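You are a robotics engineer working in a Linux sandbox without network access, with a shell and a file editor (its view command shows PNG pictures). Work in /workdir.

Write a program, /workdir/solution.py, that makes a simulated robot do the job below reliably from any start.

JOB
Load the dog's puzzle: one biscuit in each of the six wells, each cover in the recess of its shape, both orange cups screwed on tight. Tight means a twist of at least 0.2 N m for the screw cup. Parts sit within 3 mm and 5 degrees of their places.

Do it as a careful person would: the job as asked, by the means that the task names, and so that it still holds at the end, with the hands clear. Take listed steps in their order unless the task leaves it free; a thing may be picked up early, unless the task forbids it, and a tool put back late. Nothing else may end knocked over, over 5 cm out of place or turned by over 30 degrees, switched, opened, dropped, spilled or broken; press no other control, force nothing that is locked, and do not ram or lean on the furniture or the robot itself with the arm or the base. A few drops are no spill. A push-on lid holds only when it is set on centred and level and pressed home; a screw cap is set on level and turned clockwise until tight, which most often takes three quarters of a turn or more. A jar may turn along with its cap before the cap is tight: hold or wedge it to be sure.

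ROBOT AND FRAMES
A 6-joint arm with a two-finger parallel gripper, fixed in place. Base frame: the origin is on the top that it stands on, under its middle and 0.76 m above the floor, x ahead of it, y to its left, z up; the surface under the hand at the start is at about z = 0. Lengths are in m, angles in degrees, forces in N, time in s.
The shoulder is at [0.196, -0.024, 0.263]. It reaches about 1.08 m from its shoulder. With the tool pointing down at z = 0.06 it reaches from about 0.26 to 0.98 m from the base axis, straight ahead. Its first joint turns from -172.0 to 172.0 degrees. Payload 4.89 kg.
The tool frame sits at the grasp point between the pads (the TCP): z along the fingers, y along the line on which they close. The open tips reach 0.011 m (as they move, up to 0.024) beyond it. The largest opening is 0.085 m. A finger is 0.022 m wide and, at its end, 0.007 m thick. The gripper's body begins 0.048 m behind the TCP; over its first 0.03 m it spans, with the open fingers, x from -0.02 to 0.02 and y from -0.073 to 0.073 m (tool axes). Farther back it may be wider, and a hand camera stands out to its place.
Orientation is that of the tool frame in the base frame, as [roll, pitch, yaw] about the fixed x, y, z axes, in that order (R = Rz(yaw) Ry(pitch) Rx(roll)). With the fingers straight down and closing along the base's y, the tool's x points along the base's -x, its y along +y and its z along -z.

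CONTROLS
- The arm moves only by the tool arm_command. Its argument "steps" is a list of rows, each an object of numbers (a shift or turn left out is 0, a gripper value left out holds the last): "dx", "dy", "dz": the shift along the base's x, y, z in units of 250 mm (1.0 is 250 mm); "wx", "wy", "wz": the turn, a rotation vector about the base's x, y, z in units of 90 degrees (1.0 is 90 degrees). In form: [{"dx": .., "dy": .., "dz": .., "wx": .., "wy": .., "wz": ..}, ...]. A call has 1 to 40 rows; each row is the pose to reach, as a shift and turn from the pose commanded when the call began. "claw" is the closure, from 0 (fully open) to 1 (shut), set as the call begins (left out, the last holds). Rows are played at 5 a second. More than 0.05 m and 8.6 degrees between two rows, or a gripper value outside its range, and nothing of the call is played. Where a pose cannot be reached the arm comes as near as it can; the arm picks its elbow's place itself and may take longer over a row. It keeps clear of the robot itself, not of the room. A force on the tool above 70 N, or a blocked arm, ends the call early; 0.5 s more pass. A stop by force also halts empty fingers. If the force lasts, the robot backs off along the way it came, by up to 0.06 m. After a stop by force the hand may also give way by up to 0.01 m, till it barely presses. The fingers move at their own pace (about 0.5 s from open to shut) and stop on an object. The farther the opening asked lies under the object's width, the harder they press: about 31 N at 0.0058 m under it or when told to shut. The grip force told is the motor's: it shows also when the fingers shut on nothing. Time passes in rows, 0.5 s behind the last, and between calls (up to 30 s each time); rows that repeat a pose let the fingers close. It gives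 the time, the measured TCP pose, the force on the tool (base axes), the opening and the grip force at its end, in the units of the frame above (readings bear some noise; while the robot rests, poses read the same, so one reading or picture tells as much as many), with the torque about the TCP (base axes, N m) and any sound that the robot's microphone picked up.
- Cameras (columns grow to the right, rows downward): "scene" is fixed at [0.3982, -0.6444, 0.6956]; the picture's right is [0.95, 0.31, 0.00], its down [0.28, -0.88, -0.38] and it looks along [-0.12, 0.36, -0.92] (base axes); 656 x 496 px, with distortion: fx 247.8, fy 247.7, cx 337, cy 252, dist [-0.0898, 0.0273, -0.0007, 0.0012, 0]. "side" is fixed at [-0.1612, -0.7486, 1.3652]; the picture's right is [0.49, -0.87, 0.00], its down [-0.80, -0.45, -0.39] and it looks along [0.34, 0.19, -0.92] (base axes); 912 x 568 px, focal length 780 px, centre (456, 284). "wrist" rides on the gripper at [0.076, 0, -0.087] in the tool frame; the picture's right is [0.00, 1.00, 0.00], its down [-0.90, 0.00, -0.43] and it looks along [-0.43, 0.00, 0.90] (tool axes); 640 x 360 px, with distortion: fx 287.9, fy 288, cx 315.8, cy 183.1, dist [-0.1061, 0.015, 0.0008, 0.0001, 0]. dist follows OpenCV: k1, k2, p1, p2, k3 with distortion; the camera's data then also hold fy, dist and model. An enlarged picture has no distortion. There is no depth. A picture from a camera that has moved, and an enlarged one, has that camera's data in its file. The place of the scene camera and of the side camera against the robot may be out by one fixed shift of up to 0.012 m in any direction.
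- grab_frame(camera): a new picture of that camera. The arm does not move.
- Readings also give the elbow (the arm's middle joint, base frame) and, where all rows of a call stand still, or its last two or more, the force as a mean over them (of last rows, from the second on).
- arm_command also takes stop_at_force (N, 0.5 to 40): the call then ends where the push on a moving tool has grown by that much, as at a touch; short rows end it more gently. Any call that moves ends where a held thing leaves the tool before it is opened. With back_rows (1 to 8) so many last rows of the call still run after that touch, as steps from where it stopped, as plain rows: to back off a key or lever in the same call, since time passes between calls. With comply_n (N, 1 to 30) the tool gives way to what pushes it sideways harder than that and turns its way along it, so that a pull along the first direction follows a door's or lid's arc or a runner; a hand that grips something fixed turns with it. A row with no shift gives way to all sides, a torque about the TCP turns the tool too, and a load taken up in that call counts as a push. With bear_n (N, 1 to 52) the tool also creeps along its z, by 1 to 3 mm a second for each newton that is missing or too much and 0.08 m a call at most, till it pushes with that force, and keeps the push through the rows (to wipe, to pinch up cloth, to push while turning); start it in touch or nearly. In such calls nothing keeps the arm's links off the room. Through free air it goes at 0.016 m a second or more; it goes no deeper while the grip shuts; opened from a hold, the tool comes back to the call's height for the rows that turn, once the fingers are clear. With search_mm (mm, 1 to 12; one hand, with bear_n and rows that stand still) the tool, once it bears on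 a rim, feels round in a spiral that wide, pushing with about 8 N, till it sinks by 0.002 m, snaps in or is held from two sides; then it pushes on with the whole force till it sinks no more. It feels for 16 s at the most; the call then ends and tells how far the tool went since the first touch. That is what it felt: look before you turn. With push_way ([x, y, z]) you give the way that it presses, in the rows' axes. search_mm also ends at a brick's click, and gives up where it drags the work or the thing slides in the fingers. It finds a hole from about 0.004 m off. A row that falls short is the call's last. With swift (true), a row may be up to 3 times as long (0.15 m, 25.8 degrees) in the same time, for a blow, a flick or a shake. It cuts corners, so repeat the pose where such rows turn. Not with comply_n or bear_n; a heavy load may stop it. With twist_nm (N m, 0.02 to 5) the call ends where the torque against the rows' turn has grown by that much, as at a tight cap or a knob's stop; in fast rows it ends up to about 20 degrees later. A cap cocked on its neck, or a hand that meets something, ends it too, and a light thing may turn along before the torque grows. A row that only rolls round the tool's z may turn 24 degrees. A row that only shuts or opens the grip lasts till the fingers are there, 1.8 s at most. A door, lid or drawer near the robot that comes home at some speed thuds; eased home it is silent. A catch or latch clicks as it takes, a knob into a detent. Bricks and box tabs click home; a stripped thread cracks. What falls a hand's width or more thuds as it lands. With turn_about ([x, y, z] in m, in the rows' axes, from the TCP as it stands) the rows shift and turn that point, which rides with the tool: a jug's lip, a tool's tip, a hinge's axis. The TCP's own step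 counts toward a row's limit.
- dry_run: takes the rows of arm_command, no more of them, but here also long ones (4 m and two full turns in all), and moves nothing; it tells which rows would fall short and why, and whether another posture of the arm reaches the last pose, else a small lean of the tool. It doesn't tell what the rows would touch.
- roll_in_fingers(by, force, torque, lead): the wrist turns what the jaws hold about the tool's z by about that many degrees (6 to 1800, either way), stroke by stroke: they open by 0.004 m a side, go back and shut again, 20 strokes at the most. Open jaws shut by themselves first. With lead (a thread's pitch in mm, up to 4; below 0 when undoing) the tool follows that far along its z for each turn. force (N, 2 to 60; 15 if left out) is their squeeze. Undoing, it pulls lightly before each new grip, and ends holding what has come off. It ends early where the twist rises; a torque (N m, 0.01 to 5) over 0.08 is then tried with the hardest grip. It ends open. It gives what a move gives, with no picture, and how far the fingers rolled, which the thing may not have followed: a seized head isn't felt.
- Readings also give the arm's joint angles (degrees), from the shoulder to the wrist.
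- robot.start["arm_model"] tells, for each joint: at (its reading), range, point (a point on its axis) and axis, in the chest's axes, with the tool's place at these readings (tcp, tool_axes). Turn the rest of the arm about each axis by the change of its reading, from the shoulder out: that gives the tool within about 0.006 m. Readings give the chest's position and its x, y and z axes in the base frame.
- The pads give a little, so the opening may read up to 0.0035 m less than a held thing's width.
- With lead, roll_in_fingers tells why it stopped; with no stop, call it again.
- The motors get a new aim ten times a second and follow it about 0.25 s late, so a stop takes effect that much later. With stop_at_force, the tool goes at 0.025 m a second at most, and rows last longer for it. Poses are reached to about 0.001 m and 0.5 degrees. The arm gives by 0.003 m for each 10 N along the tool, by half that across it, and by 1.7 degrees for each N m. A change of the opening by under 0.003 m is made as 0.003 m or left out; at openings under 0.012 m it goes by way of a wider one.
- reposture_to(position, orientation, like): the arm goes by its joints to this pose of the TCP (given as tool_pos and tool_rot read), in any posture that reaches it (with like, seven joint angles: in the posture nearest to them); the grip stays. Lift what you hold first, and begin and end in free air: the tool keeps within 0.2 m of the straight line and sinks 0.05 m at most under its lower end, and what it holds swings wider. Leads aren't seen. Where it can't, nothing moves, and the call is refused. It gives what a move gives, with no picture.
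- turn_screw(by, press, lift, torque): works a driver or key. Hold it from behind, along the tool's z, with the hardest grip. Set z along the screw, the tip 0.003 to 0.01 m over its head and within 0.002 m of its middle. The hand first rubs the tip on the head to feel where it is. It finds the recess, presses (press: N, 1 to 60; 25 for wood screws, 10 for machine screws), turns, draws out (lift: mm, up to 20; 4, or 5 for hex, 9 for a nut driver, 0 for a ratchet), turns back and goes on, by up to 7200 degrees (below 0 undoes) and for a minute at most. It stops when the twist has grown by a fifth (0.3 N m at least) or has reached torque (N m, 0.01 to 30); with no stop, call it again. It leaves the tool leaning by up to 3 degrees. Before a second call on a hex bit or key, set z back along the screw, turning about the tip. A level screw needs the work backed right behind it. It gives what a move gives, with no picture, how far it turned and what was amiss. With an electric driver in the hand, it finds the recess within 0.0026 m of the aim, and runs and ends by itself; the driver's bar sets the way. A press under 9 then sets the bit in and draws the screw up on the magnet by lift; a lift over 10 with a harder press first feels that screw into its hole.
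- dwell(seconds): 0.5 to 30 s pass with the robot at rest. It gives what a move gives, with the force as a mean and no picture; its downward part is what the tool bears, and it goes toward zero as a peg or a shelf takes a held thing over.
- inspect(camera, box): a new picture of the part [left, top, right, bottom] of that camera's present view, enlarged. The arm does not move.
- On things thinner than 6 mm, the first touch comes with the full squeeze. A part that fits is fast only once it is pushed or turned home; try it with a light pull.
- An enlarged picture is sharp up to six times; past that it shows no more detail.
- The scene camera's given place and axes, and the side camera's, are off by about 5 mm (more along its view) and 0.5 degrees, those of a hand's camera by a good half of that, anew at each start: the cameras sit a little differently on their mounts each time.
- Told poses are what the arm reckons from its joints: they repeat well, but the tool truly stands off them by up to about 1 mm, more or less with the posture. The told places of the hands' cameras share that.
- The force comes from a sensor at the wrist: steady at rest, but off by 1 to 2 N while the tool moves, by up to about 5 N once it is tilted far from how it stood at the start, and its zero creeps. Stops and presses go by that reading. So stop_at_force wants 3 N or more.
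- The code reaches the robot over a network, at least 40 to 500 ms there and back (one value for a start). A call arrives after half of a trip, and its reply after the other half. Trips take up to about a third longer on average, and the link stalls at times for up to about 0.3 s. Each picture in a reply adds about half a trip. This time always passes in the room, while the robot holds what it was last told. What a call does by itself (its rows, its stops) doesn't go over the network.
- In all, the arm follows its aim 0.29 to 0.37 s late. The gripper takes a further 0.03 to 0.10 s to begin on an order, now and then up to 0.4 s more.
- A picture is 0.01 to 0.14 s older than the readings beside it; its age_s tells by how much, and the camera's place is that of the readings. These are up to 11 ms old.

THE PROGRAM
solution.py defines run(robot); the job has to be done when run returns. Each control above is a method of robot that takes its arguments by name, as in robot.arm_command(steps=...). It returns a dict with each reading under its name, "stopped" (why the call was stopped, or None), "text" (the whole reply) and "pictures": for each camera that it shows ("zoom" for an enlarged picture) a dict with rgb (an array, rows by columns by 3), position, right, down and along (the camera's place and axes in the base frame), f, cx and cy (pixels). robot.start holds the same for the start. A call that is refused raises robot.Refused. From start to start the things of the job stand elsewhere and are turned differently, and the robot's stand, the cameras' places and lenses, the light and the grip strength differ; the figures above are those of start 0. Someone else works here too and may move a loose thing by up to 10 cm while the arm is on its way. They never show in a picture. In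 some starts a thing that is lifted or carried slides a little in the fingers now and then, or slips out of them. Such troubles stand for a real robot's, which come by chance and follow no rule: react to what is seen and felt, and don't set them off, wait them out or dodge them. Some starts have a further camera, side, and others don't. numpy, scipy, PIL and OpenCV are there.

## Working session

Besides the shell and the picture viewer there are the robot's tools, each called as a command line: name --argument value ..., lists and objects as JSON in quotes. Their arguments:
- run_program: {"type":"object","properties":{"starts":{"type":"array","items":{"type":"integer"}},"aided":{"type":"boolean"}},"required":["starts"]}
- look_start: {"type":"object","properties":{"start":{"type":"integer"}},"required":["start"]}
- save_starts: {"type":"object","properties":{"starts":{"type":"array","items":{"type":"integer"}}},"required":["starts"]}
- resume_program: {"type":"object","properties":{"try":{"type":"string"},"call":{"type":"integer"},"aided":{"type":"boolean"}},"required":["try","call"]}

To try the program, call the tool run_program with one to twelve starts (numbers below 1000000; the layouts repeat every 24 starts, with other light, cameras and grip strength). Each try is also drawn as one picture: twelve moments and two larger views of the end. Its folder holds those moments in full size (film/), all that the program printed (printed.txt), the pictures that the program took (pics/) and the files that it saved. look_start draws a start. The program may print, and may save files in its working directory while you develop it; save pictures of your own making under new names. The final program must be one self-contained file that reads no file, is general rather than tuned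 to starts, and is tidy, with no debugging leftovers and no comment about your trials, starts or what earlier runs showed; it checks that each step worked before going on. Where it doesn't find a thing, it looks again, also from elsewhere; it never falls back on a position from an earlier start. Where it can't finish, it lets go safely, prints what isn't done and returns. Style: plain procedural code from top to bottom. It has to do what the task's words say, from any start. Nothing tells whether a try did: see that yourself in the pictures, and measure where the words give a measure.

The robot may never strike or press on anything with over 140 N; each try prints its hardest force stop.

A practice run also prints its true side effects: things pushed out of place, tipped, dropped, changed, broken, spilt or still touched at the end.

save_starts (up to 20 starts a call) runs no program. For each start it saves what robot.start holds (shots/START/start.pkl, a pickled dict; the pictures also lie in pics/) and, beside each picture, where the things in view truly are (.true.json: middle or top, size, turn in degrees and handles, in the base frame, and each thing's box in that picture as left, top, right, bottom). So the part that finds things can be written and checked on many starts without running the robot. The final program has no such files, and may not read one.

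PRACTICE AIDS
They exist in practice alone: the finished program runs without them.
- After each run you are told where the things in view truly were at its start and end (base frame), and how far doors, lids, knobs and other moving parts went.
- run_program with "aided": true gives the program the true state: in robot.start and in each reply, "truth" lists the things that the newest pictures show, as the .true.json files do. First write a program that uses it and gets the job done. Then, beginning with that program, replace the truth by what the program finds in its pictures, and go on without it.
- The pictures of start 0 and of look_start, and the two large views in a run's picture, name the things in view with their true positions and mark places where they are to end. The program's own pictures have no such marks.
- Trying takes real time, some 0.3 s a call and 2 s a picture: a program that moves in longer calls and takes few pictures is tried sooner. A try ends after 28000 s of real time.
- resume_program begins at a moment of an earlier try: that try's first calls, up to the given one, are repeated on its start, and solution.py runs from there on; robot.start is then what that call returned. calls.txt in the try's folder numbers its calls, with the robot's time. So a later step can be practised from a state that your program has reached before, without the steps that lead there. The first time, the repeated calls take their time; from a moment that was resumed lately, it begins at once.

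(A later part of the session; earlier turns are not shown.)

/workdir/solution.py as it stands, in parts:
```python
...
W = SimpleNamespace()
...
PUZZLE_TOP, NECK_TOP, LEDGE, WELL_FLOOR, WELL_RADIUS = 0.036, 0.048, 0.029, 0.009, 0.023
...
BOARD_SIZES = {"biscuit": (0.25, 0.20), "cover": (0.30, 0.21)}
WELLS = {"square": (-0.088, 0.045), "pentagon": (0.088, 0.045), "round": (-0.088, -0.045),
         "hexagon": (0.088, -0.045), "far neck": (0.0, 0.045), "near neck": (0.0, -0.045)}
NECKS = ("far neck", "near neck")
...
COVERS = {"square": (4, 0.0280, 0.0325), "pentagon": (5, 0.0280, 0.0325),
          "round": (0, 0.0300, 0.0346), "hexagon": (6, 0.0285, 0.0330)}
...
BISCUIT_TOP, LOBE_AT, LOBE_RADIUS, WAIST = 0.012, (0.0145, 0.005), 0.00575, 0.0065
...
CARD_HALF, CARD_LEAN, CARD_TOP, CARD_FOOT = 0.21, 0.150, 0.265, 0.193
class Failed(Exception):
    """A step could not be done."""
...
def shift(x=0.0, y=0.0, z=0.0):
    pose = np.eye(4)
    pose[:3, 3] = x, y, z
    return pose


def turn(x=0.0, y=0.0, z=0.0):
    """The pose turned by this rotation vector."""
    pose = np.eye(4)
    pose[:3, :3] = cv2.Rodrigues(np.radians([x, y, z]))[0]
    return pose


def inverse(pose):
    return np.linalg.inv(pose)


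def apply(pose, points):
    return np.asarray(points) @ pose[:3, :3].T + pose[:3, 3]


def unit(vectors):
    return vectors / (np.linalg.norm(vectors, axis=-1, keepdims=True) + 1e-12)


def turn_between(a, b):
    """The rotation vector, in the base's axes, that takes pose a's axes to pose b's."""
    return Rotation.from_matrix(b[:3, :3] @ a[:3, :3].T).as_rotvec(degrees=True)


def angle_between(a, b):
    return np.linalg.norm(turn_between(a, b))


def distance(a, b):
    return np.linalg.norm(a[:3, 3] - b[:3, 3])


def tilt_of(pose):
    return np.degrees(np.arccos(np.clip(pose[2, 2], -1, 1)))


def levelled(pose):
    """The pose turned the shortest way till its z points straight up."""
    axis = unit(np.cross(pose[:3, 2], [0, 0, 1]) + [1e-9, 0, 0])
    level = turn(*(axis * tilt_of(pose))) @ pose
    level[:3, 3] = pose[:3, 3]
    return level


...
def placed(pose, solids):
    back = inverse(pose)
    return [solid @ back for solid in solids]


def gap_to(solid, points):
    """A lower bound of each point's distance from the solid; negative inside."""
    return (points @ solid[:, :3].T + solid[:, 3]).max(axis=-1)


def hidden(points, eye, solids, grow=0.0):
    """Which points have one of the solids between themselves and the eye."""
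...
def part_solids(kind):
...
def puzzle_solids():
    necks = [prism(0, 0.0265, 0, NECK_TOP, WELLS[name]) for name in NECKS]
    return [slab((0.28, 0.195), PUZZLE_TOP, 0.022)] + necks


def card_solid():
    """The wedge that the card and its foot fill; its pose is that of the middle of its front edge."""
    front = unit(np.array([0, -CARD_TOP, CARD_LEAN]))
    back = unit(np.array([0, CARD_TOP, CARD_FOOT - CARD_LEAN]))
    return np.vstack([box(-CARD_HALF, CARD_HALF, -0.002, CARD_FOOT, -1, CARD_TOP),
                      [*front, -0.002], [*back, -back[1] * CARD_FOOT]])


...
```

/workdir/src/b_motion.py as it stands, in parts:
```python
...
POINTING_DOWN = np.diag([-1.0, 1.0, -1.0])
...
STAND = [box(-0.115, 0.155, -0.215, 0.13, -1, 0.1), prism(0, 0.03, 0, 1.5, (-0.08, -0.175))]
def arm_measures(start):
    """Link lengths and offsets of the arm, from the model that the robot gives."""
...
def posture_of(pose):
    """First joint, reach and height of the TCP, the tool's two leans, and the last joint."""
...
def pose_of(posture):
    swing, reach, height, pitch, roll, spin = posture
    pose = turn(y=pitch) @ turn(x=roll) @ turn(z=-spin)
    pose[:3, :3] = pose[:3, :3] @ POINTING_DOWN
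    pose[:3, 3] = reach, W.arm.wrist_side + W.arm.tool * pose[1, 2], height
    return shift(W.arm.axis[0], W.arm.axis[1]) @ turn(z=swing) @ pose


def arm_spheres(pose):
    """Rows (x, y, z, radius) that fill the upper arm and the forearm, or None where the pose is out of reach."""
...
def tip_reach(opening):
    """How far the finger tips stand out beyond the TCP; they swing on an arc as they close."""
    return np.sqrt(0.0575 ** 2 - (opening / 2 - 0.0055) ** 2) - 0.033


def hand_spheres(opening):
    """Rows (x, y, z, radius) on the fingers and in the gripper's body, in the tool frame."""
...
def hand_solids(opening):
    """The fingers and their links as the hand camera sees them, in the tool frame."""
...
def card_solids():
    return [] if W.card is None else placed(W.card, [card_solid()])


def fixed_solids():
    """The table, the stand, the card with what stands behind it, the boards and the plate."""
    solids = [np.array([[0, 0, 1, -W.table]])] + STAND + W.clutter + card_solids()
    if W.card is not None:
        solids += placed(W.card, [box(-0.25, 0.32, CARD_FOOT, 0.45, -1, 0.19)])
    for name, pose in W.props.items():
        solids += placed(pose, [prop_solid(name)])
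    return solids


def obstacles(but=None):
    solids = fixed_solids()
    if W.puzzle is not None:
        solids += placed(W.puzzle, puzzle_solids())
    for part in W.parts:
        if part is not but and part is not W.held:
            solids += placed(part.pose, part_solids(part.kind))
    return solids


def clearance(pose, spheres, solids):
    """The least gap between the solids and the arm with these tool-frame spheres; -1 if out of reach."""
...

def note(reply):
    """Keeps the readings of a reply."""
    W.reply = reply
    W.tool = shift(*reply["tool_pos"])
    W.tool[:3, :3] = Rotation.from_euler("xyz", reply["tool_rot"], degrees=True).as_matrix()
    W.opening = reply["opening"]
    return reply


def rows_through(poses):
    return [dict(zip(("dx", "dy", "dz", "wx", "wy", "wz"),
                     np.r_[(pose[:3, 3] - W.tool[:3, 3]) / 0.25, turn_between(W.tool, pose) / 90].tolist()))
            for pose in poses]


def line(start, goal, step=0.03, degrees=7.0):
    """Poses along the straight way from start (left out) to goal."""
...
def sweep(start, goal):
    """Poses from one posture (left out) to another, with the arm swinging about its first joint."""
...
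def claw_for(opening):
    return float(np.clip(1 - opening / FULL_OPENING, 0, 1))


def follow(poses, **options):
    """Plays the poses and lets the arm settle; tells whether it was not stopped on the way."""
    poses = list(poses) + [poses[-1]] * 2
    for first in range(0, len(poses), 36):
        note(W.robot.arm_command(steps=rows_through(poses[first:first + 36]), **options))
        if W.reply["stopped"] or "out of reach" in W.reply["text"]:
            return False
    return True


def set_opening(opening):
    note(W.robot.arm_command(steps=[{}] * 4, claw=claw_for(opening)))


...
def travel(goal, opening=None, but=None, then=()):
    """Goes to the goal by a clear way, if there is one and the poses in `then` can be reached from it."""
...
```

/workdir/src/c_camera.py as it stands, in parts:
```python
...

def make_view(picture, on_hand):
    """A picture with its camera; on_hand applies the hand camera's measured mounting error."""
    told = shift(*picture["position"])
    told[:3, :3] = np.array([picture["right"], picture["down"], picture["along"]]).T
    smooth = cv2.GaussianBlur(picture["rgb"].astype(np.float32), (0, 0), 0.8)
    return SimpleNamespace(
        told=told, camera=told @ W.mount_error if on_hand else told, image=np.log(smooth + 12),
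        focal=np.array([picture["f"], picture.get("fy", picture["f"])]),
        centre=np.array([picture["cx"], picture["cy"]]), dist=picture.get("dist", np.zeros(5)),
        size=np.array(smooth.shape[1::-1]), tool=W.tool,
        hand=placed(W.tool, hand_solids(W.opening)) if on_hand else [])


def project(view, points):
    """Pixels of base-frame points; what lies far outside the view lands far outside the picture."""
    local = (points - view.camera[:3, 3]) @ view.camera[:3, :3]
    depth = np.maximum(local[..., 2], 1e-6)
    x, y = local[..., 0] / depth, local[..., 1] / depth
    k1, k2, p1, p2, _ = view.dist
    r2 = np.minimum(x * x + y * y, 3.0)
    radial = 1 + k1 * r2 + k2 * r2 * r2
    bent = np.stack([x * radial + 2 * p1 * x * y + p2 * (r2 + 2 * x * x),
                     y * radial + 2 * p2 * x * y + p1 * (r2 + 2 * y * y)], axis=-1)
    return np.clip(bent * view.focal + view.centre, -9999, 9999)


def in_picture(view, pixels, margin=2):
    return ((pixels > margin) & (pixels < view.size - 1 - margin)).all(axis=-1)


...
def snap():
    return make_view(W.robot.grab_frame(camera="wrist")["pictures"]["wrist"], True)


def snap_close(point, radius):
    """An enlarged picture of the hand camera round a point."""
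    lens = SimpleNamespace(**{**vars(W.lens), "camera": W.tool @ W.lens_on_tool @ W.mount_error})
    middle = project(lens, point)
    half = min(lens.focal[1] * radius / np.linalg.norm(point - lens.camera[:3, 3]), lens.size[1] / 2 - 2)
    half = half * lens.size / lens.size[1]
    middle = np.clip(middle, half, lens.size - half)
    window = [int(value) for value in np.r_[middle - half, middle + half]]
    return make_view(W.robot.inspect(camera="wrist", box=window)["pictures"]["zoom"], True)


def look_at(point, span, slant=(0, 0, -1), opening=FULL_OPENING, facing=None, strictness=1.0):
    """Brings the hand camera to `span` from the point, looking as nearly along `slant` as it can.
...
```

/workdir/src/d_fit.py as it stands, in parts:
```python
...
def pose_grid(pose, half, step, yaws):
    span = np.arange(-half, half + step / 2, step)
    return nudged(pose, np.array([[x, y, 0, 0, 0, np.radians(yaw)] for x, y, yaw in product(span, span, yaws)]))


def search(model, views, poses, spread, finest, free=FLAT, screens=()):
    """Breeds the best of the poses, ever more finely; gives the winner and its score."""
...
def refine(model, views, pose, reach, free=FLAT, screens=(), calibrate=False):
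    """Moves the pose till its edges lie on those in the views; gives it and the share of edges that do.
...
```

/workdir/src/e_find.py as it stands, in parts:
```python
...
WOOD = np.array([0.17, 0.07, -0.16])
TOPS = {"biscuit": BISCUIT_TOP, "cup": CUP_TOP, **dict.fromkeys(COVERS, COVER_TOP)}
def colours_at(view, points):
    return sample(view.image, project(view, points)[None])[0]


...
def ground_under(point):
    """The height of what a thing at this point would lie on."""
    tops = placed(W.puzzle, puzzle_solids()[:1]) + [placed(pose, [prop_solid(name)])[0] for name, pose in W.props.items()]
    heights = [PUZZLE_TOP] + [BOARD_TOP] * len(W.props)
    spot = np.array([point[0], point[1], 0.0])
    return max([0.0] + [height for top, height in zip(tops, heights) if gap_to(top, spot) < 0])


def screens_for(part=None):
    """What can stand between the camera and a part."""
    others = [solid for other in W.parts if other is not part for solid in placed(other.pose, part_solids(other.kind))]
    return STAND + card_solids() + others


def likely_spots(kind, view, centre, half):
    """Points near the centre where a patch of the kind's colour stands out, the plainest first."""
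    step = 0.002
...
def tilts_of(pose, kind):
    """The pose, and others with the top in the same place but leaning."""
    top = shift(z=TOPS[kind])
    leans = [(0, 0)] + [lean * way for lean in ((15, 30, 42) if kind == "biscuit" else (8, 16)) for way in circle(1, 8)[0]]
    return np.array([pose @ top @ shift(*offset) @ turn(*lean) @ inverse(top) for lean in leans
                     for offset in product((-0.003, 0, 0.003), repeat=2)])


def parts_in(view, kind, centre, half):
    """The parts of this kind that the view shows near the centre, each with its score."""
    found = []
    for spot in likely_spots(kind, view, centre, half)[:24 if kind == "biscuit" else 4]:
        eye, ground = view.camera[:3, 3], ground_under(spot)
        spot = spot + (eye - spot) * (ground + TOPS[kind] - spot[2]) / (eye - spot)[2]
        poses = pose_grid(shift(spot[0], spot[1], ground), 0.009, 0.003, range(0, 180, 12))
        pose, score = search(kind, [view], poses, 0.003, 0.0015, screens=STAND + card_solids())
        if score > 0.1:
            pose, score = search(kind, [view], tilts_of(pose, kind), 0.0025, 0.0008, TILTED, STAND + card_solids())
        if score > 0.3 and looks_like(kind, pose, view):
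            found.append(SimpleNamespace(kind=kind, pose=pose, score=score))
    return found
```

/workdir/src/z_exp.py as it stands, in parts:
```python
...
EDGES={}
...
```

View /workdir/tmp/a.png

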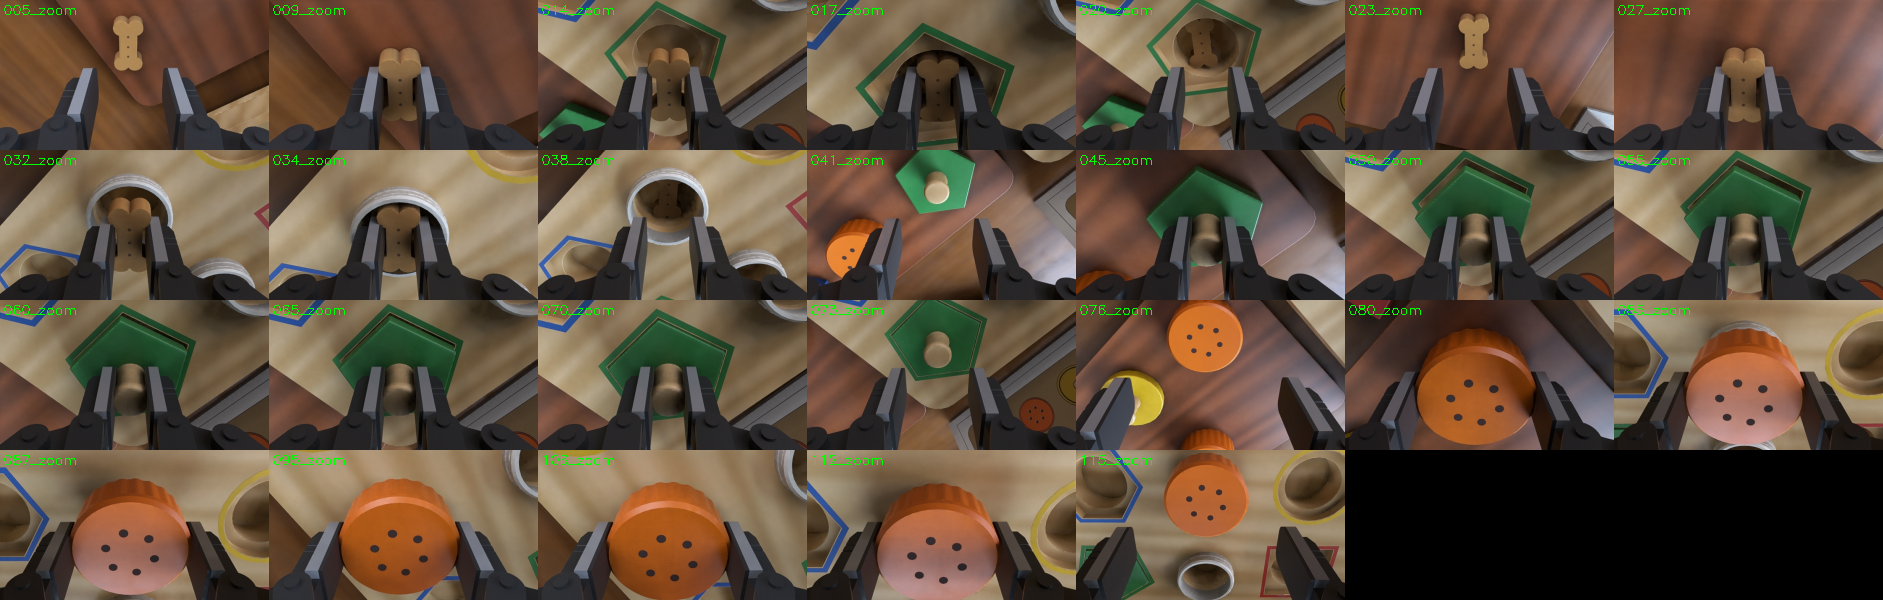

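```bash
cd /workdir && python - <<'E'
p='src/b_motion.py';s=open(p).read()
a=s.index('def note(reply)');b=s.index('def rows_through')
s=s[:a]+'''def note(reply, aim=None):
    """Keeps a reply's readings. Where the tool has reached its aim, the aim is truer than the noisy reading."""
    W.reply, W.opening = reply, reply["opening"]
    W.reading = shift(*reply["tool_pos"])
    W.reading[:3, :3] = Rotation.from_euler("xyz", reply["tool_rot"], degrees=True).as_matrix()
    arrived = aim is not None and not reply["stopped"] and distance(aim, W.reading) < 0.002
    W.tool = aim if arrived and angle_between(aim, W.reading) < 0.7 else W.reading
    if W.held is not None and W.opening < W.held_width - 0.004:
        lose_part()


def lose_part():
    W.parts.remove(W.held)
    kind, W.held, W.lost_at = W.held.kind, None, (W.tool @ W.grip)[:3, 3] * [1, 1, 0]
    raise Failed(f"the {kind} slipped out of the fingers")


'''+s[b:]
s=s.replace('''        note(W.robot.arm_command(steps=rows_through(poses[first:first + 36]), **options))
''','''        batch = poses[first:first + 36]
        note(W.robot.arm_command(steps=rows_through(batch), **options), batch[-1])
''')
s=s.replace('''    note(W.robot.arm_command(steps=[{}] * 4, claw=claw_for(opening)))
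''','''    note(W.robot.arm_command(steps=[{}] * 5, claw=claw_for(opening)), W.tool)


def rise(height):
    follow(line(W.tool, shift(z=height) @ W.tool, 0.015))


def feel_to(goal, force=5.0):
    """Creeps to the goal; tells whether something was touched on the way."""
    return not follow(line(W.tool, goal, 0.004, 2.0), stop_at_force=force)
''')
s=s.replace("if part is not but and part is not W.held:","if part is not but and part is not W.held and part.score > 0.35:")
open(p,'w').write(s)

p='src/c_camera.py';s=open(p).read()
a=s.index('def make_view');b=s.index('def project')
s=s[:a]+'''def make_view(picture):
    """A picture of the hand camera, whose steady place also tells best where the tool stands."""
    told = shift(*picture["position"])
    told[:3, :3] = np.array([picture["right"], picture["down"], picture["along"]]).T
    W.mountings.append(inverse(W.reading) @ told)
    W.tool = told @ inverse(np.mean(W.mountings, axis=0))
    smooth = cv2.GaussianBlur(picture["rgb"].astype(np.float32), (0, 0), 0.8)
    return SimpleNamespace(
        told=told, camera=told @ W.mount_error, image=np.log(smooth + 12), size=np.array(smooth.shape[1::-1]),
        focal=np.array([picture["f"], picture.get("fy", picture["f"])]), dist=picture.get("dist", np.zeros(5)),
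        centre=np.array([picture["cx"], picture["cy"]]), hand=placed(W.tool, hand_solids(W.opening)))


'''+s[b:]
s=s.replace('["wrist"], True)','["wrist"])').replace('["zoom"], True)','["zoom"])')
s=s.replace("W.tool @ W.lens_on_tool @ W.mount_error","W.tool @ np.mean(W.mountings, axis=0) @ W.mount_error")
open(p,'w').write(s)

p='src/e_find.py';s=open(p).read()
s=s.replace('''def screens_for(part=None):
    """What can stand between the camera and a part."""
    others = [solid for other in W.parts if other is not part for solid in placed(other.pose, part_solids(other.kind))]
    return STAND + card_solids() + others
''','''def screens_for(part=None):
    """What can stand between the camera and a thing."""
    screens = STAND + card_solids()
    for other in W.parts:
        if other is not part and other.score > 0.35:
            screens += placed(W.tool @ W.grip if other is W.held else other.pose, part_solids(other.kind))
    return screens
''')
s=s.replace("SimpleNamespace(kind=kind, pose=pose, score=score)","SimpleNamespace(kind=kind, pose=pose, score=score, well=None, misses=[])")
s+='''def note_parts(view, centre, half):
    """Brings the list of loose parts up to date with what the view shows near the centre."""
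    def apart(a, b):
        return np.linalg.norm(a.pose[:2, 3] - b.pose[:2, 3])

    def in_sight(part):
        spot = apply(part.pose, [[0, 0, TOPS[part.kind]]])
        return (abs(spot[0, :2] - centre[:2]).max() < half - 0.02 and in_picture(view, project(view, spot), 25)[0]
                and not hidden(spot, view.camera[:3, 3], view.hand + STAND + card_solids(), 0.01)[0])

    def room_of(part):
        return 0.018 if part.kind == "biscuit" else 0.034

    wanted = {"biscuit"} | ({"cup"} | set(COVERS)) - {part.kind for part in W.parts if part.well in COVERS}
    fresh = sorted((part for kind in wanted for part in parts_in(view, kind, centre, half)), key=lambda part: -part.score)
    known, W.parts = W.parts, [part for part in W.parts if part.well or part is W.held]
    for part in fresh + [part for part in known if not part.well and part is not W.held and not in_sight(part)]:
        if all(apart(part, other) > max(room_of(part), room_of(other)) for other in W.parts):
            part.misses = next((old.misses for old in known if old.kind == part.kind and apart(old, part) < 0.01), [])
            W.parts.append(part)


def note_props(view, centre):
    """Looks for the boards and the plate near the centre of a wide view."""
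    screens = screens_for() + placed(W.puzzle, puzzle_solids())
    for names, half, yaws in ((list(BOARD_SIZES), 0.17, range(0, 180, 6)), (["plate"], 0.45, [0])):
        fits = [(*search(name, [view], pose_grid(shift(*centre[:2]), half, 0.015, yaws), 0.01, 0.002, screens=screens), name)
                for name in names]
        pose, score, name = max(fits, key=lambda fit: fit[1])
        if score > max(0.2 if name == "plate" else 0.15, W.prop_scores.get(name, 0)):
            W.props[name], W.prop_scores[name] = refine(name, [view], pose, 0.004, screens=screens)[0], score


def survey(point, span):
    """Looks down on a point of the table and notes what lies round it."""
    if not look_at(point, span):
        return False
    view = snap()
    if span > 0.3:
        note_props(view, point)
    note_parts(view, point, 0.8 * span)
    return True


def lookouts():
    """Points round the puzzle to look for parts at; first those to either side of it, as seen from the card."""
    frame = shift(*W.puzzle[:2, 3])
    frame[:3, :3] = (W.puzzle if W.card is None else W.card)[:3, :3]
    spots = [(0.33, 0), (-0.33, 0), (0, 0), (0.3, -0.2), (-0.3, -0.2), (0.45, 0.1), (-0.45, 0.1), (0, -0.28),
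             (0.3, 0.25), (-0.3, 0.25), (0.55, -0.15), (-0.55, -0.15)]
    return [apply(frame, [*spot, 0]) for spot in spots]


def measure_part(part, views):
    """Fits a part's whole pose to close views; tells whether they show it there."""
    screens = screens_for(part)
    poses = np.concatenate([tilts_of(levelled(part.pose), part.kind), [part.pose]])
    pose, score = search(part.kind, views, poses, 0.0025, 0.0004, FREE, screens)
    pose, share = refine(part.kind, views, pose, 0.001, FREE, screens)
    ground = ground_under(pose[:3, 3])
    if tilt_of(pose) < 4 and abs(pose[2, 3] - ground) < 0.004:
        pose = levelled(pose)
        pose[2, 3] = ground
        pose = refine(part.kind, views, pose, 0.002, FLAT, screens)[0]
    if score < (0.18 if part.kind == "biscuit" else 0.45) or share < 0.62:
        return False
    part.pose = pose
    return True


# ---------------------------------------------------------------- finding the puzzle and the card

def well_pose(name, height):
    return W.puzzle @ shift(*WELLS[name], height)


def set_puzzle(pose):
    """Notes the puzzle's place; what is already in it has moved with it."""
    for part in W.parts:
        if part.well:
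            part.pose = pose @ inverse(W.puzzle) @ part.pose
    W.puzzle = pose


def look_around(swing):
    """Four pictures from high up, the hand turned by a quarter between them."""
    posture = posture_of(W.tool)
    high = np.r_[posture[0], min(posture[1], 0.7), 0.40, 0, 0, posture[5]]
    follow(sweep(posture, np.r_[posture[:2], max(posture[2], 0.33), posture[3:]]))
    views = []
    for spin in np.array([135, 45, -45, -135]) * (1 if posture[5] > 0 else -1):
        high[0], high[5] = posture[0] + swing, spin
        follow(sweep(posture_of(W.tool), high))
        views.append(snap())
    return views


def spot_puzzle(views, centre, half, calibrate=False):
    """Searches the views for the puzzle; tells whether they show it."""
    rough, _ = search("puzzle sketch", views, pose_grid(shift(*centre[:2]), half, 0.02, range(0, 180, 10)), 0.012, 0.004)
    screens = STAND + card_solids()
    pose, _ = max((search("puzzle", views, np.array([rough @ turn(z=yaw)]), 0.008, 0.002, screens=screens)
                   for yaw in (0, 180)), key=lambda fit: fit[1])
    pose, share = refine("puzzle", views, pose, 0.006, screens=screens, calibrate=calibrate)
    if share > 0.55:
        set_puzzle(pose)
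    return share > 0.55


def spot_card(views, poses):
    pose, score = search("card", views, poses, 0.015, 0.002)
    if score > 0.3:
        W.card = refine("card", views, pose, 0.004)[0] @ inverse(CARD_FACE)
    return score > 0.3


def find_scene():
    """Finds the puzzle, and the card that faces it, before the arm swings anywhere."""
    for swing in (0, 0, 30, -60):
        views = look_around(swing)
        if spot_puzzle(views, W.tool[:3, 3], 0.6, calibrate=True):
            break
    else:
        raise Failed("the puzzle was not found")
    poses = pose_grid(W.puzzle @ CARD_FACE, 0.42, 0.02, range(0, 360, 5))
    towards = np.einsum("nij,ni->nj", poses[:, :3, :3], W.puzzle[:3, 3] - poses[:, :3, 3])
    spot_card(views, poses[(towards[:, 1] < 0) & (abs(towards[:, 0]) < 0.28)])
    bare = apply(W.puzzle, [[x, y, PUZZLE_TOP] for x in (-0.044, 0.044) for y in (-0.08, -0.01, 0, 0.01, 0.08)])
    wood = [colours_at(view, bare)[in_picture(view, project(view, bare)) & ~hidden(bare, view.camera[:3, 3], view.hand)]
            for view in views]
    W.white = np.median(np.vstack(wood), axis=0) - WOOD


def calibrate_camera():
    """Measures how the hand camera sits on its mount, from near and far views of the puzzle."""
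    for _ in range(3):
        views, before = [], W.mount_error
        for span, yaw in ((0.33, 0), (0.16, 0), (0.16, 120), (0.16, 240)):
            facing = turn(z=yaw)[:3, :3] @ W.tool[:3, 0] if not views else turn(z=yaw)[:3, :3] @ first
            first = first if views else facing
            if look_at(apply(W.puzzle, [0, 0, PUZZLE_TOP]), span, facing=unit(facing * [1, 1, 0]), strictness=0.2):
                views.append(snap())
        pose, _ = refine("puzzle", views, W.puzzle, 0.006, screens=screens_for(), calibrate=True)
        pose, share = refine("puzzle", views, pose, 0.002, screens=screens_for(), calibrate=True)
        if share > 0.85:
            return set_puzzle(pose)
        W.mount_error = before
        find_puzzle_again()


def find_puzzle_again():
    for slant in ((0, 0, -1), (0.4, 0, -1), (0, 0.4, -1), (-0.3, -0.3, -1)):
        if look_at(W.puzzle[:3, 3], 0.38, slant) and spot_puzzle([snap()], W.puzzle[:3, 3], 0.24):
            return
    raise Failed("the puzzle was lost from sight")


def check_puzzle():
    """Measures the puzzle anew from close by; tells whether it is still where it was."""
    view, screens = snap(), screens_for()
    pose, share = refine("puzzle", [view], W.puzzle, 0.005, screens=screens)
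    pose, share = refine("puzzle", [view], pose, 0.002, RAISED, screens)
    if share > 0.65 and abs(pose[2, 3]) < 0.004:
        set_puzzle(pose)
        return True
    find_puzzle_again()
    return False


'''
open(p,'w').write(s)
E
cat > src/f_grasp.py <<'E'
# ---------------------------------------------------------------- taking a part

# For each way to hold a part: its width, the opening to come down with, and the height of the tips on it.
HOLDS = {"waist": (0.019, 0.032, 0.002), "ends": (0.040, 0.053, 0.002), "knob": (0.018, 0.036, 0.013),
         "cup": (0.059, 0.076, 0.007)}
STAND_OFF = 0.04


def grasp_pose(pose, hold, yaw, lean, higher=0.0):
    """The tool on a part: closing across `yaw`, leaning about the closing line, its lowest corner centred."""
    width, _, height = HOLDS[hold]
    dip = 0.011 * np.sin(np.radians(lean))
    down = np.eye(4)
    down[:3, :3] = POINTING_DOWN
    return pose @ turn(z=yaw) @ shift(-dip, 0, height + higher + abs(dip)) @ turn(y=lean) @ down @ shift(z=-tip_reach(width))


def grasps_for(part):
    """Ways to take the part with a clear hand, as (hold, tool pose), the best first."""
    if part.kind == "biscuit":
        ways = [("waist", 0, 0), ("waist", 180, 0), ("ends", 90, 30), ("ends", 270, 30)]
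        leans, lifts, strain = (0, -8, 8, -16, 16, -24, 24, -32, 32, -40, 40), (0, 0.0015, 0.003, 0.0045, 0.006), 0.5
    else:
        ways = [("cup" if part.kind == "cup" else "knob", yaw, 0) for yaw in range(0, 360, 15)]
        leans, lifts, strain = (0, -6, 6, -12, 12, -18, 18, -26, 26), (0, 0.003), 1.5
    here, choices = posture_of(W.tool), []
    for (hold, yaw, cost), lean, higher in product(ways, leans, lifts):
        pose = grasp_pose(part.pose, hold, yaw, lean, higher)
        cost += strain * abs(lean) + 0.3 * (180 - tilt_of(pose)) + 4000 * higher + 0.04 * abs(posture_of(pose)[5] - here[5])
        cost += sum(60 / (1 + (angle_between(pose, miss) / 15) ** 2) for miss in part.misses)
        choices.append((cost, hold, pose))
    solids, clear = obstacles(part), []
    for cost, hold, pose in sorted(choices, key=lambda choice: choice[0]):
        if len(clear) >= 12 and cost > min(choice[0] for choice in clear):
            break
        width, opening, _ = HOLDS[hold]
        gap = min(clearance(pose, hand_spheres(opening), solids), clearance(pose, hand_spheres(width), solids))
        if gap > 0.0005 and clearance(pose @ shift(z=-STAND_OFF), hand_spheres(opening), solids) > 0.002:
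            sides = clearance(shift(z=0.002) @ pose, hand_spheres(opening + 0.005), solids)
            clear.append((cost + 6000 * max(0.0, 0.003 - sides), hold, pose))
    return [choice[1:] for choice in sorted(clear, key=lambda choice: choice[0])]


def approach(part):
    """Brings the open hand in front of the best grasp that the arm can reach."""
    for hold, pose in grasps_for(part)[:12]:
        if travel(pose @ shift(z=-STAND_OFF), HOLDS[hold][1], then=[pose]):
            return hold, pose
    part.misses.append(W.tool)
    raise Failed(f"there is no clear way to take the {part.kind}")


def close_look(part):
    return snap_close(apply(part.pose, [0, 0, 0.01]), 0.036 if part.kind == "biscuit" else 0.05)


def loose(kind):
    """The loose parts of a kind, the surest and least troublesome first."""
    parts = [part for part in W.parts if part.kind == kind and not part.well]
    return sorted(parts, key=lambda part: len(part.misses) - part.score)


def locate(kind):
    """Finds a loose part of this kind and leaves the hand camera close over it."""
    places = lookouts()
    for _ in range(30):
        if W.lost_at is not None:
            place, W.lost_at = W.lost_at, None
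            survey(place, 0.28)
        elif loose(kind):
            part = loose(kind)[0]
            place = part.pose[:3, 3]
            if not survey(place, 0.2):
                W.parts.remove(part)
            near = [part for part in loose(kind) if np.linalg.norm(part.pose[:2, 3] - place[:2]) < 0.03]
            if near:
                view = close_look(near[0])
                if measure_part(near[0], [view]):
                    return near[0], view
                W.parts.remove(near[0])
        elif places:
            survey(places.pop(0), 0.36)
    raise Failed(f"no {kind} was found")


def take(kind):
    """Takes a loose part of this kind and lifts it."""
    part, view = locate(kind)
    approach(part)
    if not measure_part(part, [view, close_look(part)]):
        raise Failed(f"the {kind} is no longer where it was")
    hold, pose = approach(part)
    width = HOLDS[hold][0]
    part.misses.append(pose)
    if feel_to(pose):
        if distance(W.tool, pose) > 0.003:
            follow(line(W.tool, pose @ shift(z=-STAND_OFF), 0.015))
            raise Failed(f"the fingers met something beside the {kind}")
        rise(0.001)
    set_opening(width - 0.006)
    if abs(W.opening - width) > 0.004:
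        set_opening(HOLDS[hold][1])
        follow(line(W.tool, pose @ shift(z=-STAND_OFF), 0.015))
        raise Failed(f"the fingers missed the {kind}")
    W.held, W.hold, W.held_width, W.grip = part, hold, W.opening, inverse(W.tool) @ part.pose
    rise(0.03)


def check_grip():
    """Measures how the part sits in the fingers, where it may have slid or turned."""
    kind, pose = W.held.kind, W.tool @ W.grip
    view = snap_close(apply(pose, [0, 0, 0.01]), 0.03 if kind == "biscuit" else 0.04)
    for spread in (0.001, 0.003, 0.006):
        found, score = search(kind, [view], np.array([pose]), spread, 0.0003, FREE)
        found, share = refine(kind, [view], found, 0.001, FREE)
        if score > 0.35:
            W.grip = inverse(W.tool) @ found
            return


def release(opening=None):
    W.held.pose, W.held = W.tool @ W.grip, None
    set_opening(opening or HOLDS[W.hold][1])


def put_down(pose):
    """Sets the held part down at this pose, lets go and draws back."""
    goal = pose @ inverse(W.grip)
    if travel(shift(z=0.025) @ goal):
        feel_to(shift(z=-0.003) @ goal, 4.0)
    else:
        feel_to(shift(z=-(W.tool @ W.grip)[2, 3]) @ W.tool, 4.0)
    release()
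    rise(0.04)


E
cat > src/g_job.py <<'E'
# ---------------------------------------------------------------- the card

def shoulder_gap(card):
    """The least room between the card and the shoulder while the arm works round the puzzle."""
    middle = np.degrees(np.arctan2(W.puzzle[1, 3] - W.arm.axis[1], W.puzzle[0, 3] - W.arm.axis[0]))
    upper = np.vstack([arm_spheres(pose_of([swing, 0.5, 0.1, 0, 0, 0]))[0]
                       for swing in np.arange(max(-110, middle - 80), middle + 45, 3)])
    return (gap_to(placed(card, [card_solid()])[0], upper[:, :3]) - upper[:, 3]).min()


def look_at_card():
    middle = apply(W.card, [0, CARD_LEAN / 2, CARD_TOP / 2])
    return (look_at(middle, 0.42, W.card[:3, :3] @ [0, 0.3, -1], facing=-W.card[:3, 1], strictness=0.5)
            and spot_card([snap()], pose_grid(W.card @ CARD_FACE, 0.12, 0.015, range(-24, 25, 4))))


def slide_card(goal):
    """Pinches the middle of the card's top edge and slides the card to the goal."""
    for _ in range(3):
        if not look_at_card():
            continue
        if distance(W.card, goal) < 0.008:
            return
        card, way = W.card, goal[:3, 3] - W.card[:3, 3]
        for yaw in (0, 180):
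            pinch = card @ CARD_FACE @ shift(0, SHEET - 0.002, -0.0015) @ turn(x=-90) @ turn(z=yaw)
            pinch[:3, :3] = pinch[:3, :3] @ POINTING_DOWN
            if travel(pinch @ shift(z=-0.045), 0.035, then=[pinch, shift(*way) @ pinch]):
                if not feel_to(pinch, 3.0):
                    set_opening(0.0)
                    feel_to(shift(*way) @ W.tool, 10.0)
                    W.card = shift(*(W.tool - pinch)[:2, 3]) @ card
                    set_opening(0.035)
                follow(line(W.tool, W.tool @ shift(z=-0.06), 0.015))
                break
    if not look_at_card() or distance(W.card, goal) > 0.02:
        print("The card could not be slid to its place.")


def make_room():
    """Where the shoulder would sweep through the card, slides the card aside; it goes back at the end."""
    if W.card is None or shoulder_gap(W.card) > 0.002:
        return
    survey(max(lookouts()[:2], key=np.linalg.norm), 0.36)
    look_at_card()
    away = np.sign((W.card[:3, 3] - W.arm.axis) @ W.card[:3, 0])
    things = [apply(part.pose, EDGES[part.kind][:, :3]) for part in W.parts if part.score > 0.45]
    things += [apply(pose, EDGES[name][:, :3]) for name, pose in W.props.items() if name != "plate"]
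    things = np.vstack(things + [apply(W.puzzle, EDGES["puzzle sketch"][:, :3])])
    for back in (0.004, 0.012, 0.022):
        goals = [W.card @ shift(away * along, back) for along in np.arange(0.01, 0.135, 0.005)]
        goal = next((goal for goal in goals if shoulder_gap(goal) > 0.012), goals[-1])
        if gap_to(placed(goal, [card_solid()])[0], things).min() > 0.008:
            break
    W.card_home = W.card
    slide_card(goal)


# ---------------------------------------------------------------- loading the puzzle

def line_up(goals_now, height):
    """Carries the held part to `height` over its place and measures both again till they agree.

    goals_now gives the tool poses that would put the part in its place; the one reached is returned.
    """
    def cost(goal):
        return 180 - tilt_of(goal) + 0.1 * abs(posture_of(goal)[5] - posture_of(W.tool)[5])

    for _ in range(5):
        for goal in sorted(goals_now(), key=cost):
            if travel(shift(z=height) @ goal, then=[goal]):
                break
        else:
            raise Failed(f"there is no clear way to bring the {W.held.kind} to its place")
        check_grip()
        if check_puzzle():
            better = min(goals_now(), key=lambda other: angle_between(other, goal))
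            if distance(better, goal) < 0.006 and angle_between(better, goal) < 6:
                follow(line(W.tool, shift(z=height / 2) @ better, 0.01, 2.0))
                return better
    raise Failed(f"the {W.held.kind} could not be lined up with its place")


def height_over(pose):
    """How far the underside of the held part is above this pose."""
    return (W.tool @ W.grip)[2, 3] - pose[2, 3]


def holds_biscuit(well):
    """Looks straight into a well."""
    if not look_at(well_pose(well, WELL_FLOOR)[:3, 3], 0.17, strictness=2.0) or not check_puzzle():
        look_at(well_pose(well, WELL_FLOOR)[:3, 3], 0.17, strictness=2.0)
        check_puzzle()
    floor = well_pose(well, WELL_FLOOR)
    view = snap_close(floor[:3, 3], 0.034)
    pose, score = search("biscuit", [view], pose_grid(floor, 0.003, 0.001, range(0, 180, 4)), 0.0012, 0.0005)
    return score > 0.2 and refine("biscuit", [view], pose, 0.001)[1] > 0.5


def load_biscuit(well):
    take("biscuit")
    if W.hold == "ends":
        rests = [W.puzzle @ shift(x, 0, PUZZLE_TOP) @ turn(z=yaw) for x in (-0.044, 0.044) for yaw in (0, 90, 180, 270)]
        rests = lambda: [W.puzzle @ shift(x, 0, PUZZLE_TOP) @ turn(z=yaw) @ inverse(W.grip)
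                         for x in (-0.044,) for yaw in (0, 90, 180, 270)]
        goal = line_up(rests, 0.03)
        feel_to(shift(z=-0.003) @ goal, 4.0)
        part = W.held
        release()
        rise(0.04)
        part.misses, part.score = [], 1.0
        return load_biscuit(well)
    mouth = NECK_TOP if well in NECKS else LEDGE

    def goals_now():
        middle = apply(W.grip, [0, 0, BISCUIT_TOP / 2])
        down = np.eye(4)
        down[:3, :3] = POINTING_DOWN
        return [well_pose(well, mouth - 0.0005) @ turn(z=yaw) @ down @ shift(*-middle) for yaw in range(0, 360, 30)]

    for _ in range(3):
        goal = line_up(goals_now, 0.035)
        if not feel_to(goal, 3.0) or distance(W.tool, goal) < 0.0025:
            break
        rise(0.02)
    else:
        raise Failed("the biscuit would not go into its well")
    part = W.held
    release(W.opening + 0.006)
    W.parts.remove(part)
    rise(0.04)
    if not holds_biscuit(well):
        raise Failed("the biscuit does not lie in its well")


def fit_cover(kind):
    take(kind)
    part, sides = W.held, COVERS[kind][0] or 12

    def goals_now():
        return [well_pose(kind, LEDGE) @ turn(z=360 * side / sides) @ inverse(W.grip) for side in range(sides)]

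    for _ in range(5):
        goal = line_up(goals_now, 0.03)
        feel_to(shift(z=-0.003) @ goal, 4.0)
        if height_over(well_pose(kind, LEDGE)) > 0.003:
            note(W.robot.arm_command(steps=[{}] * 3, bear_n=8, search_mm=3, push_way=[0, 0, -1]))
        if height_over(well_pose(kind, LEDGE)) < 0.003:
            break
        rise(0.015)
    else:
        raise Failed(f"the {kind} cover would not go into its recess")
    release()
    part.well = kind
    rise(0.04)
    close_look(part)


def screw_cup(neck):
    take("cup")
    part = W.held

    def goals_now():
        return [well_pose(neck, NECK_TOP) @ turn(z=yaw) @ inverse(W.grip) for yaw in range(0, 360, 30)]

    goal = line_up(goals_now, 0.025)
    feel_to(shift(z=-0.008) @ goal, 4.0)
    release()
    part.well = neck
    rise(0.04)
    close_look(part)
    upright = [grasp_pose(well_pose(neck, part.pose[2, 3] - W.puzzle[2, 3]), "cup", yaw, 0) for yaw in range(0, 360, 15)]
    for pose in sorted(upright, key=lambda pose: abs(posture_of(pose)[5] - posture_of(W.tool)[5])):
        if travel(shift(z=0.03) @ pose, 0.076, then=[pose]):
            break
    feel_to(pose)
    for _ in range(3):
        note(W.robot.roll_in_fingers(by=720, force=25, torque=0.35, lead=4))
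        break
    set_opening(0.076)
    rise(0.04)
    close_look(part)


def tidy_hand():
    """Lets go of what the hand holds, back where it lay, and draws the hand up."""
    if W.held is not None:
        put_down(W.held.pose)
    if W.tool[2, 3] < 0.09:
        rise(0.04)


def attempt(step, place, tries=6):
    """Does one step of the job, beginning it anew after a mishap; tells whether it worked."""
    for _ in range(tries):
        try:
            tidy_hand()
            step(place)
            return True
        except (Failed, W.robot.Refused) as trouble:
            print(f"{place}: {trouble}")
    return False


def run(robot):
    vars(W).update(robot=robot, arm=arm_measures(robot.start), random=np.random.default_rng(0), mountings=[],
                   mount_error=np.eye(4), puzzle=None, card=None, card_home=None, props={}, prop_scores={},
                   parts=[], held=None, lost_at=None)
    note(robot.start)
    W.lens = make_view(robot.start["pictures"]["wrist"])
    find_scene()
    make_room()
    calibrate_camera()
    for place in lookouts()[:2]:
        survey(place, 0.36)
    source = np.mean([part.pose[:3, 3] for part in loose("biscuit")[:6]], axis=0)
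    for well in sorted(WELLS, key=lambda well: -np.linalg.norm(well_pose(well, 0)[:3, 3] - source)):
        attempt(load_biscuit, well)
    for kind in COVERS:
        attempt(fit_cover, kind)
    for neck in NECKS:
        attempt(screw_cup, neck)
    if W.card_home is not None:
        slide_card(W.card_home)
    rise(0.1)
E
sed -i 's/\[np.array(\[\[0, 0, 1, -W.table\]\])\] + STAND + W.clutter + card_solids()/[np.array([[0, 0, 1, 0]])] + STAND + card_solids()/' src/b_motion.py
cat > src/z_debug.py <<'E'


# ---- development harness (not part of the final program)
import pickle as _pk, time as _time
np.set_printoptions(precision=1, suppress=True, linewidth=220)
_log = open("log.txt", "w"); _depth = [0]; _dump = []; _truth = {}
def _f(x):
    if isinstance(x, np.ndarray) and x.shape == (4, 4):
        return f"<{x[0,3]*1e3:.1f} {x[1,3]*1e3:.1f} {x[2,3]*1e3:.1f} y{np.degrees(np.arctan2(x[1,0],x[0,0])):.1f} t{min(tilt_of(x),180-tilt_of(x)):.1f}>"
    if isinstance(x, np.ndarray): return str(x * 1e3) if x.size < 7 else f"arr{x.shape}"
    if isinstance(x, (float, np.floating)): return f"{x:.4g}"
    if isinstance(x, SimpleNamespace): return f"{x.kind}{_f(x.pose)}s{x.score:.2f}" if hasattr(x, "kind") else f"v{getattr(x,'n','')}"
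    if isinstance(x, (tuple, list)): return "(" + ",".join(map(_f, x[:8])) + ")"
    return "fn" if callable(x) else str(x)
def _w(*a): print(" " * _depth[0], *a, file=_log, flush=True)
def _wrap(name, quiet_in=(), short=None):
    g = globals()[name]
    def f(*a, **k):
        mute = any(n in _stack for n in quiet_in)
        if not mute and short is None: _w(f"[{W.reply.get('t',0) if hasattr(W,'reply') else 0:.0f}s #{_calls[0]}]", name, *map(_f, a))
        _stack.append(name); _depth[0] += 1
        try: r = g(*a, **k)
        except Failed as e:
            if not mute: _w("FAILED", name, e)
            raise
        finally: _stack.pop(); _depth[0] -= 1
        if not mute and short is not None: _w(name, short(a, r))
        elif not mute and r is not None: _w(" ->", name, _f(r))
        return r
    globals()[name] = f
_stack = []; _calls = [0]
for _n in "find_scene make_room slide_card calibrate_camera survey load_biscuit fit_cover screw_cup take line_up holds_biscuit find_puzzle_again tidy_hand put_down".split():
    if _n != "tidy_hand": _wrap(_n)
_wrap("search", ("parts_in",), lambda a, r: f"{a[0]} {_f(a[1])} {_f(r)}")
_wrap("refine", ("parts_in",), lambda a, r: f"{a[0]} {_f(r)}")
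_wrap("note_parts", (), lambda a, r: " ".join(f"{p.kind[:3]}({p.pose[0,3]*1e3:.0f},{p.pose[1,3]*1e3:.0f} {p.score:.2f})" for p in W.parts if not p.well))
_wrap("approach", (), lambda a, r: f"{_f(r)} {posture_of(r[1])}")
_wrap("look_at", (), lambda a, r: f"{r} {posture_of(W.tool)}")
_wrap("feel_to", (), lambda a, r: f"{r} goal {_f(a[0])} at {_f(W.tool)} F {W.reply['wrist_force']}")
_wrap("check_grip", (), lambda a, r: f"grip {_f(W.grip)} {turn_between(np.diag([-1.,1,-1,1]), W.grip)}")
_wrap("set_opening", (), lambda a, r: f"{a[0]:.4f} -> {W.opening} {W.reply['grasp_force']}N" + (f" grip {_f(W.grip)}" if W.held else ""))
_mv = make_view
def make_view(picture):
    v = _mv(picture); v.n = _calls[0]
    _dump.append(dict(n=v.n, stack=list(_stack), pic={k: x for k, x in picture.items() if k != "rgb"}, tool=W.tool, opening=W.opening,
                      he=W.mount_error, puzzle=W.puzzle, card=W.card, props=dict(W.props), grip=W.grip if W.held else None, white=getattr(W, "white", None),
                      held=W.held.kind if W.held else None, parts=[(p.kind, p.pose, p.score, p.well) for p in W.parts], truth=_truth.get("t")))
    return v
class _Robot:
    def __init__(s, r): s.r = r; s.start = r.start; s.Refused = r.Refused
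    def __getattr__(s, n):
        def f(**k):
            _calls[0] += 1
            r = getattr(s.r, n)(**k)
            if r.get("truth"): _truth["t"] = r["truth"]
            if r.get("stopped") or "out of reach" in r["text"] or n == "roll_in_fingers" or "search_mm" in k or "twist_nm" in k or "sound" in r["text"] or "thud" in r["text"]:
                _w("!!", f"#{_calls[0]}", n, " ".join(r["text"].split())[:420 if n != "arm_command" or "search_mm" in k else 200] if not r.get("stopped") or n != "arm_command" or "search_mm" in k else r["stopped"],
                   {x: r[x] for x in r if "sound" in x or "heard" in x})
            if n == "dry_run" and "would fall short" in r["text"]: _w("dry:", r["text"][:130])
            return r
        return f
_run = run
def run(robot):
    try: _run(_Robot(robot))
    finally: _pk.dump(_dump, open("dump.pkl", "wb"))
E
rm src/z_exp.py; mv src/z_collect.py tmp/; cat > build.sh <<'E'
#!/bin/sh
# ./build.sh [final]
cd /workdir; cat src/[a-y]_*.py > solution.py
[ "$1" = final ] || cat src/z_debug.py >> solution.py
python -m pyflakes solution.py 2>/dev/null; python -m py_compile solution.py
E
chmod +x build.sh; ./build.sh
```

```text
(no output)
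```

run_program --starts '[33]' --aided true

```text
start 33: the program ran to its end; ended at 1605 s after 631 calls; force stops 0; side effects: none; picture: runs/013_start33/film.png
truly, at the start (base frame, m): dog puzzle middle [0.52, -0.35, 0.024], turned 0.0 degrees; bone biscuit middle [0.059, -0.406, 0.006], turned 120.0 degrees; bone biscuit middle [0.15, -0.387, 0.016], turned -41.0 degrees; bone biscuit middle [0.272, -0.423, 0.016], turned 147.0 degrees; bone biscuit middle [0.125, -0.28, 0.016], turned 18.0 degrees; bone biscuit middle [0.107, -0.492, 0.006], turned 103.0 degrees; bone biscuit middle [0.221, -0.351, 0.016], turned 18.0 degrees; square cover middle [0.713, -0.492, 0.016], turned 9.0 degrees; pentagon cover middle [0.725, -0.295, 0.026], turned 0.0 degrees; round cover middle [0.825, -0.402, 0.026], turned 0.0 degrees; hexagon cover middle [0.925, -0.298, 0.026], turned 0.0 degrees; screw cup middle [0.725, -0.402, 0.022], turned 0.0 degrees; screw cup middle [0.825, -0.298, 0.022], turned 0.0 degrees; leaflet middle [0.466, -0.13, 0.133], turned 0.0 degrees; biscuit board middle [0.215, -0.35, 0.005], turned 0.0 degrees; cover board middle [0.825, -0.35, 0.005], turned 0.0 degrees
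truly, at the end (base frame, m): dog puzzle middle [0.519, -0.348, 0.024], turned -5.0 degrees; bone biscuit middle [0.603, -0.399, 0.015], turned 175.0 degrees; bone biscuit middle [0.514, -0.394, 0.015], turned -1.0 degrees; bone biscuit middle [0.434, -0.296, 0.015], turned 175.0 degrees; bone biscuit middle [0.473, -0.346, 0.042], turned 86.0 degrees; bone biscuit middle [0.611, -0.31, 0.015], turned 145.0 degrees; bone biscuit middle [0.524, -0.304, 0.015], turned 55.0 degrees; square cover middle [0.435, -0.296, 0.045], turned -5.0 degrees; pentagon cover middle [0.611, -0.307, 0.045], turned -5.0 degrees; round cover middle [0.428, -0.386, 0.045], turned -41.0 degrees; hexagon cover middle [0.603, -0.4, 0.045], turned -5.0 degrees; screw cup middle [0.523, -0.303, 0.048], turned 178.0 degrees; screw cup middle [0.515, -0.393, 0.048], turned 149.0 degrees
round: no biscuit was found
round: no biscuit was found
round: no biscuit was found
round: no biscuit was found
round: no biscuit was found
round: no biscuit was found
```

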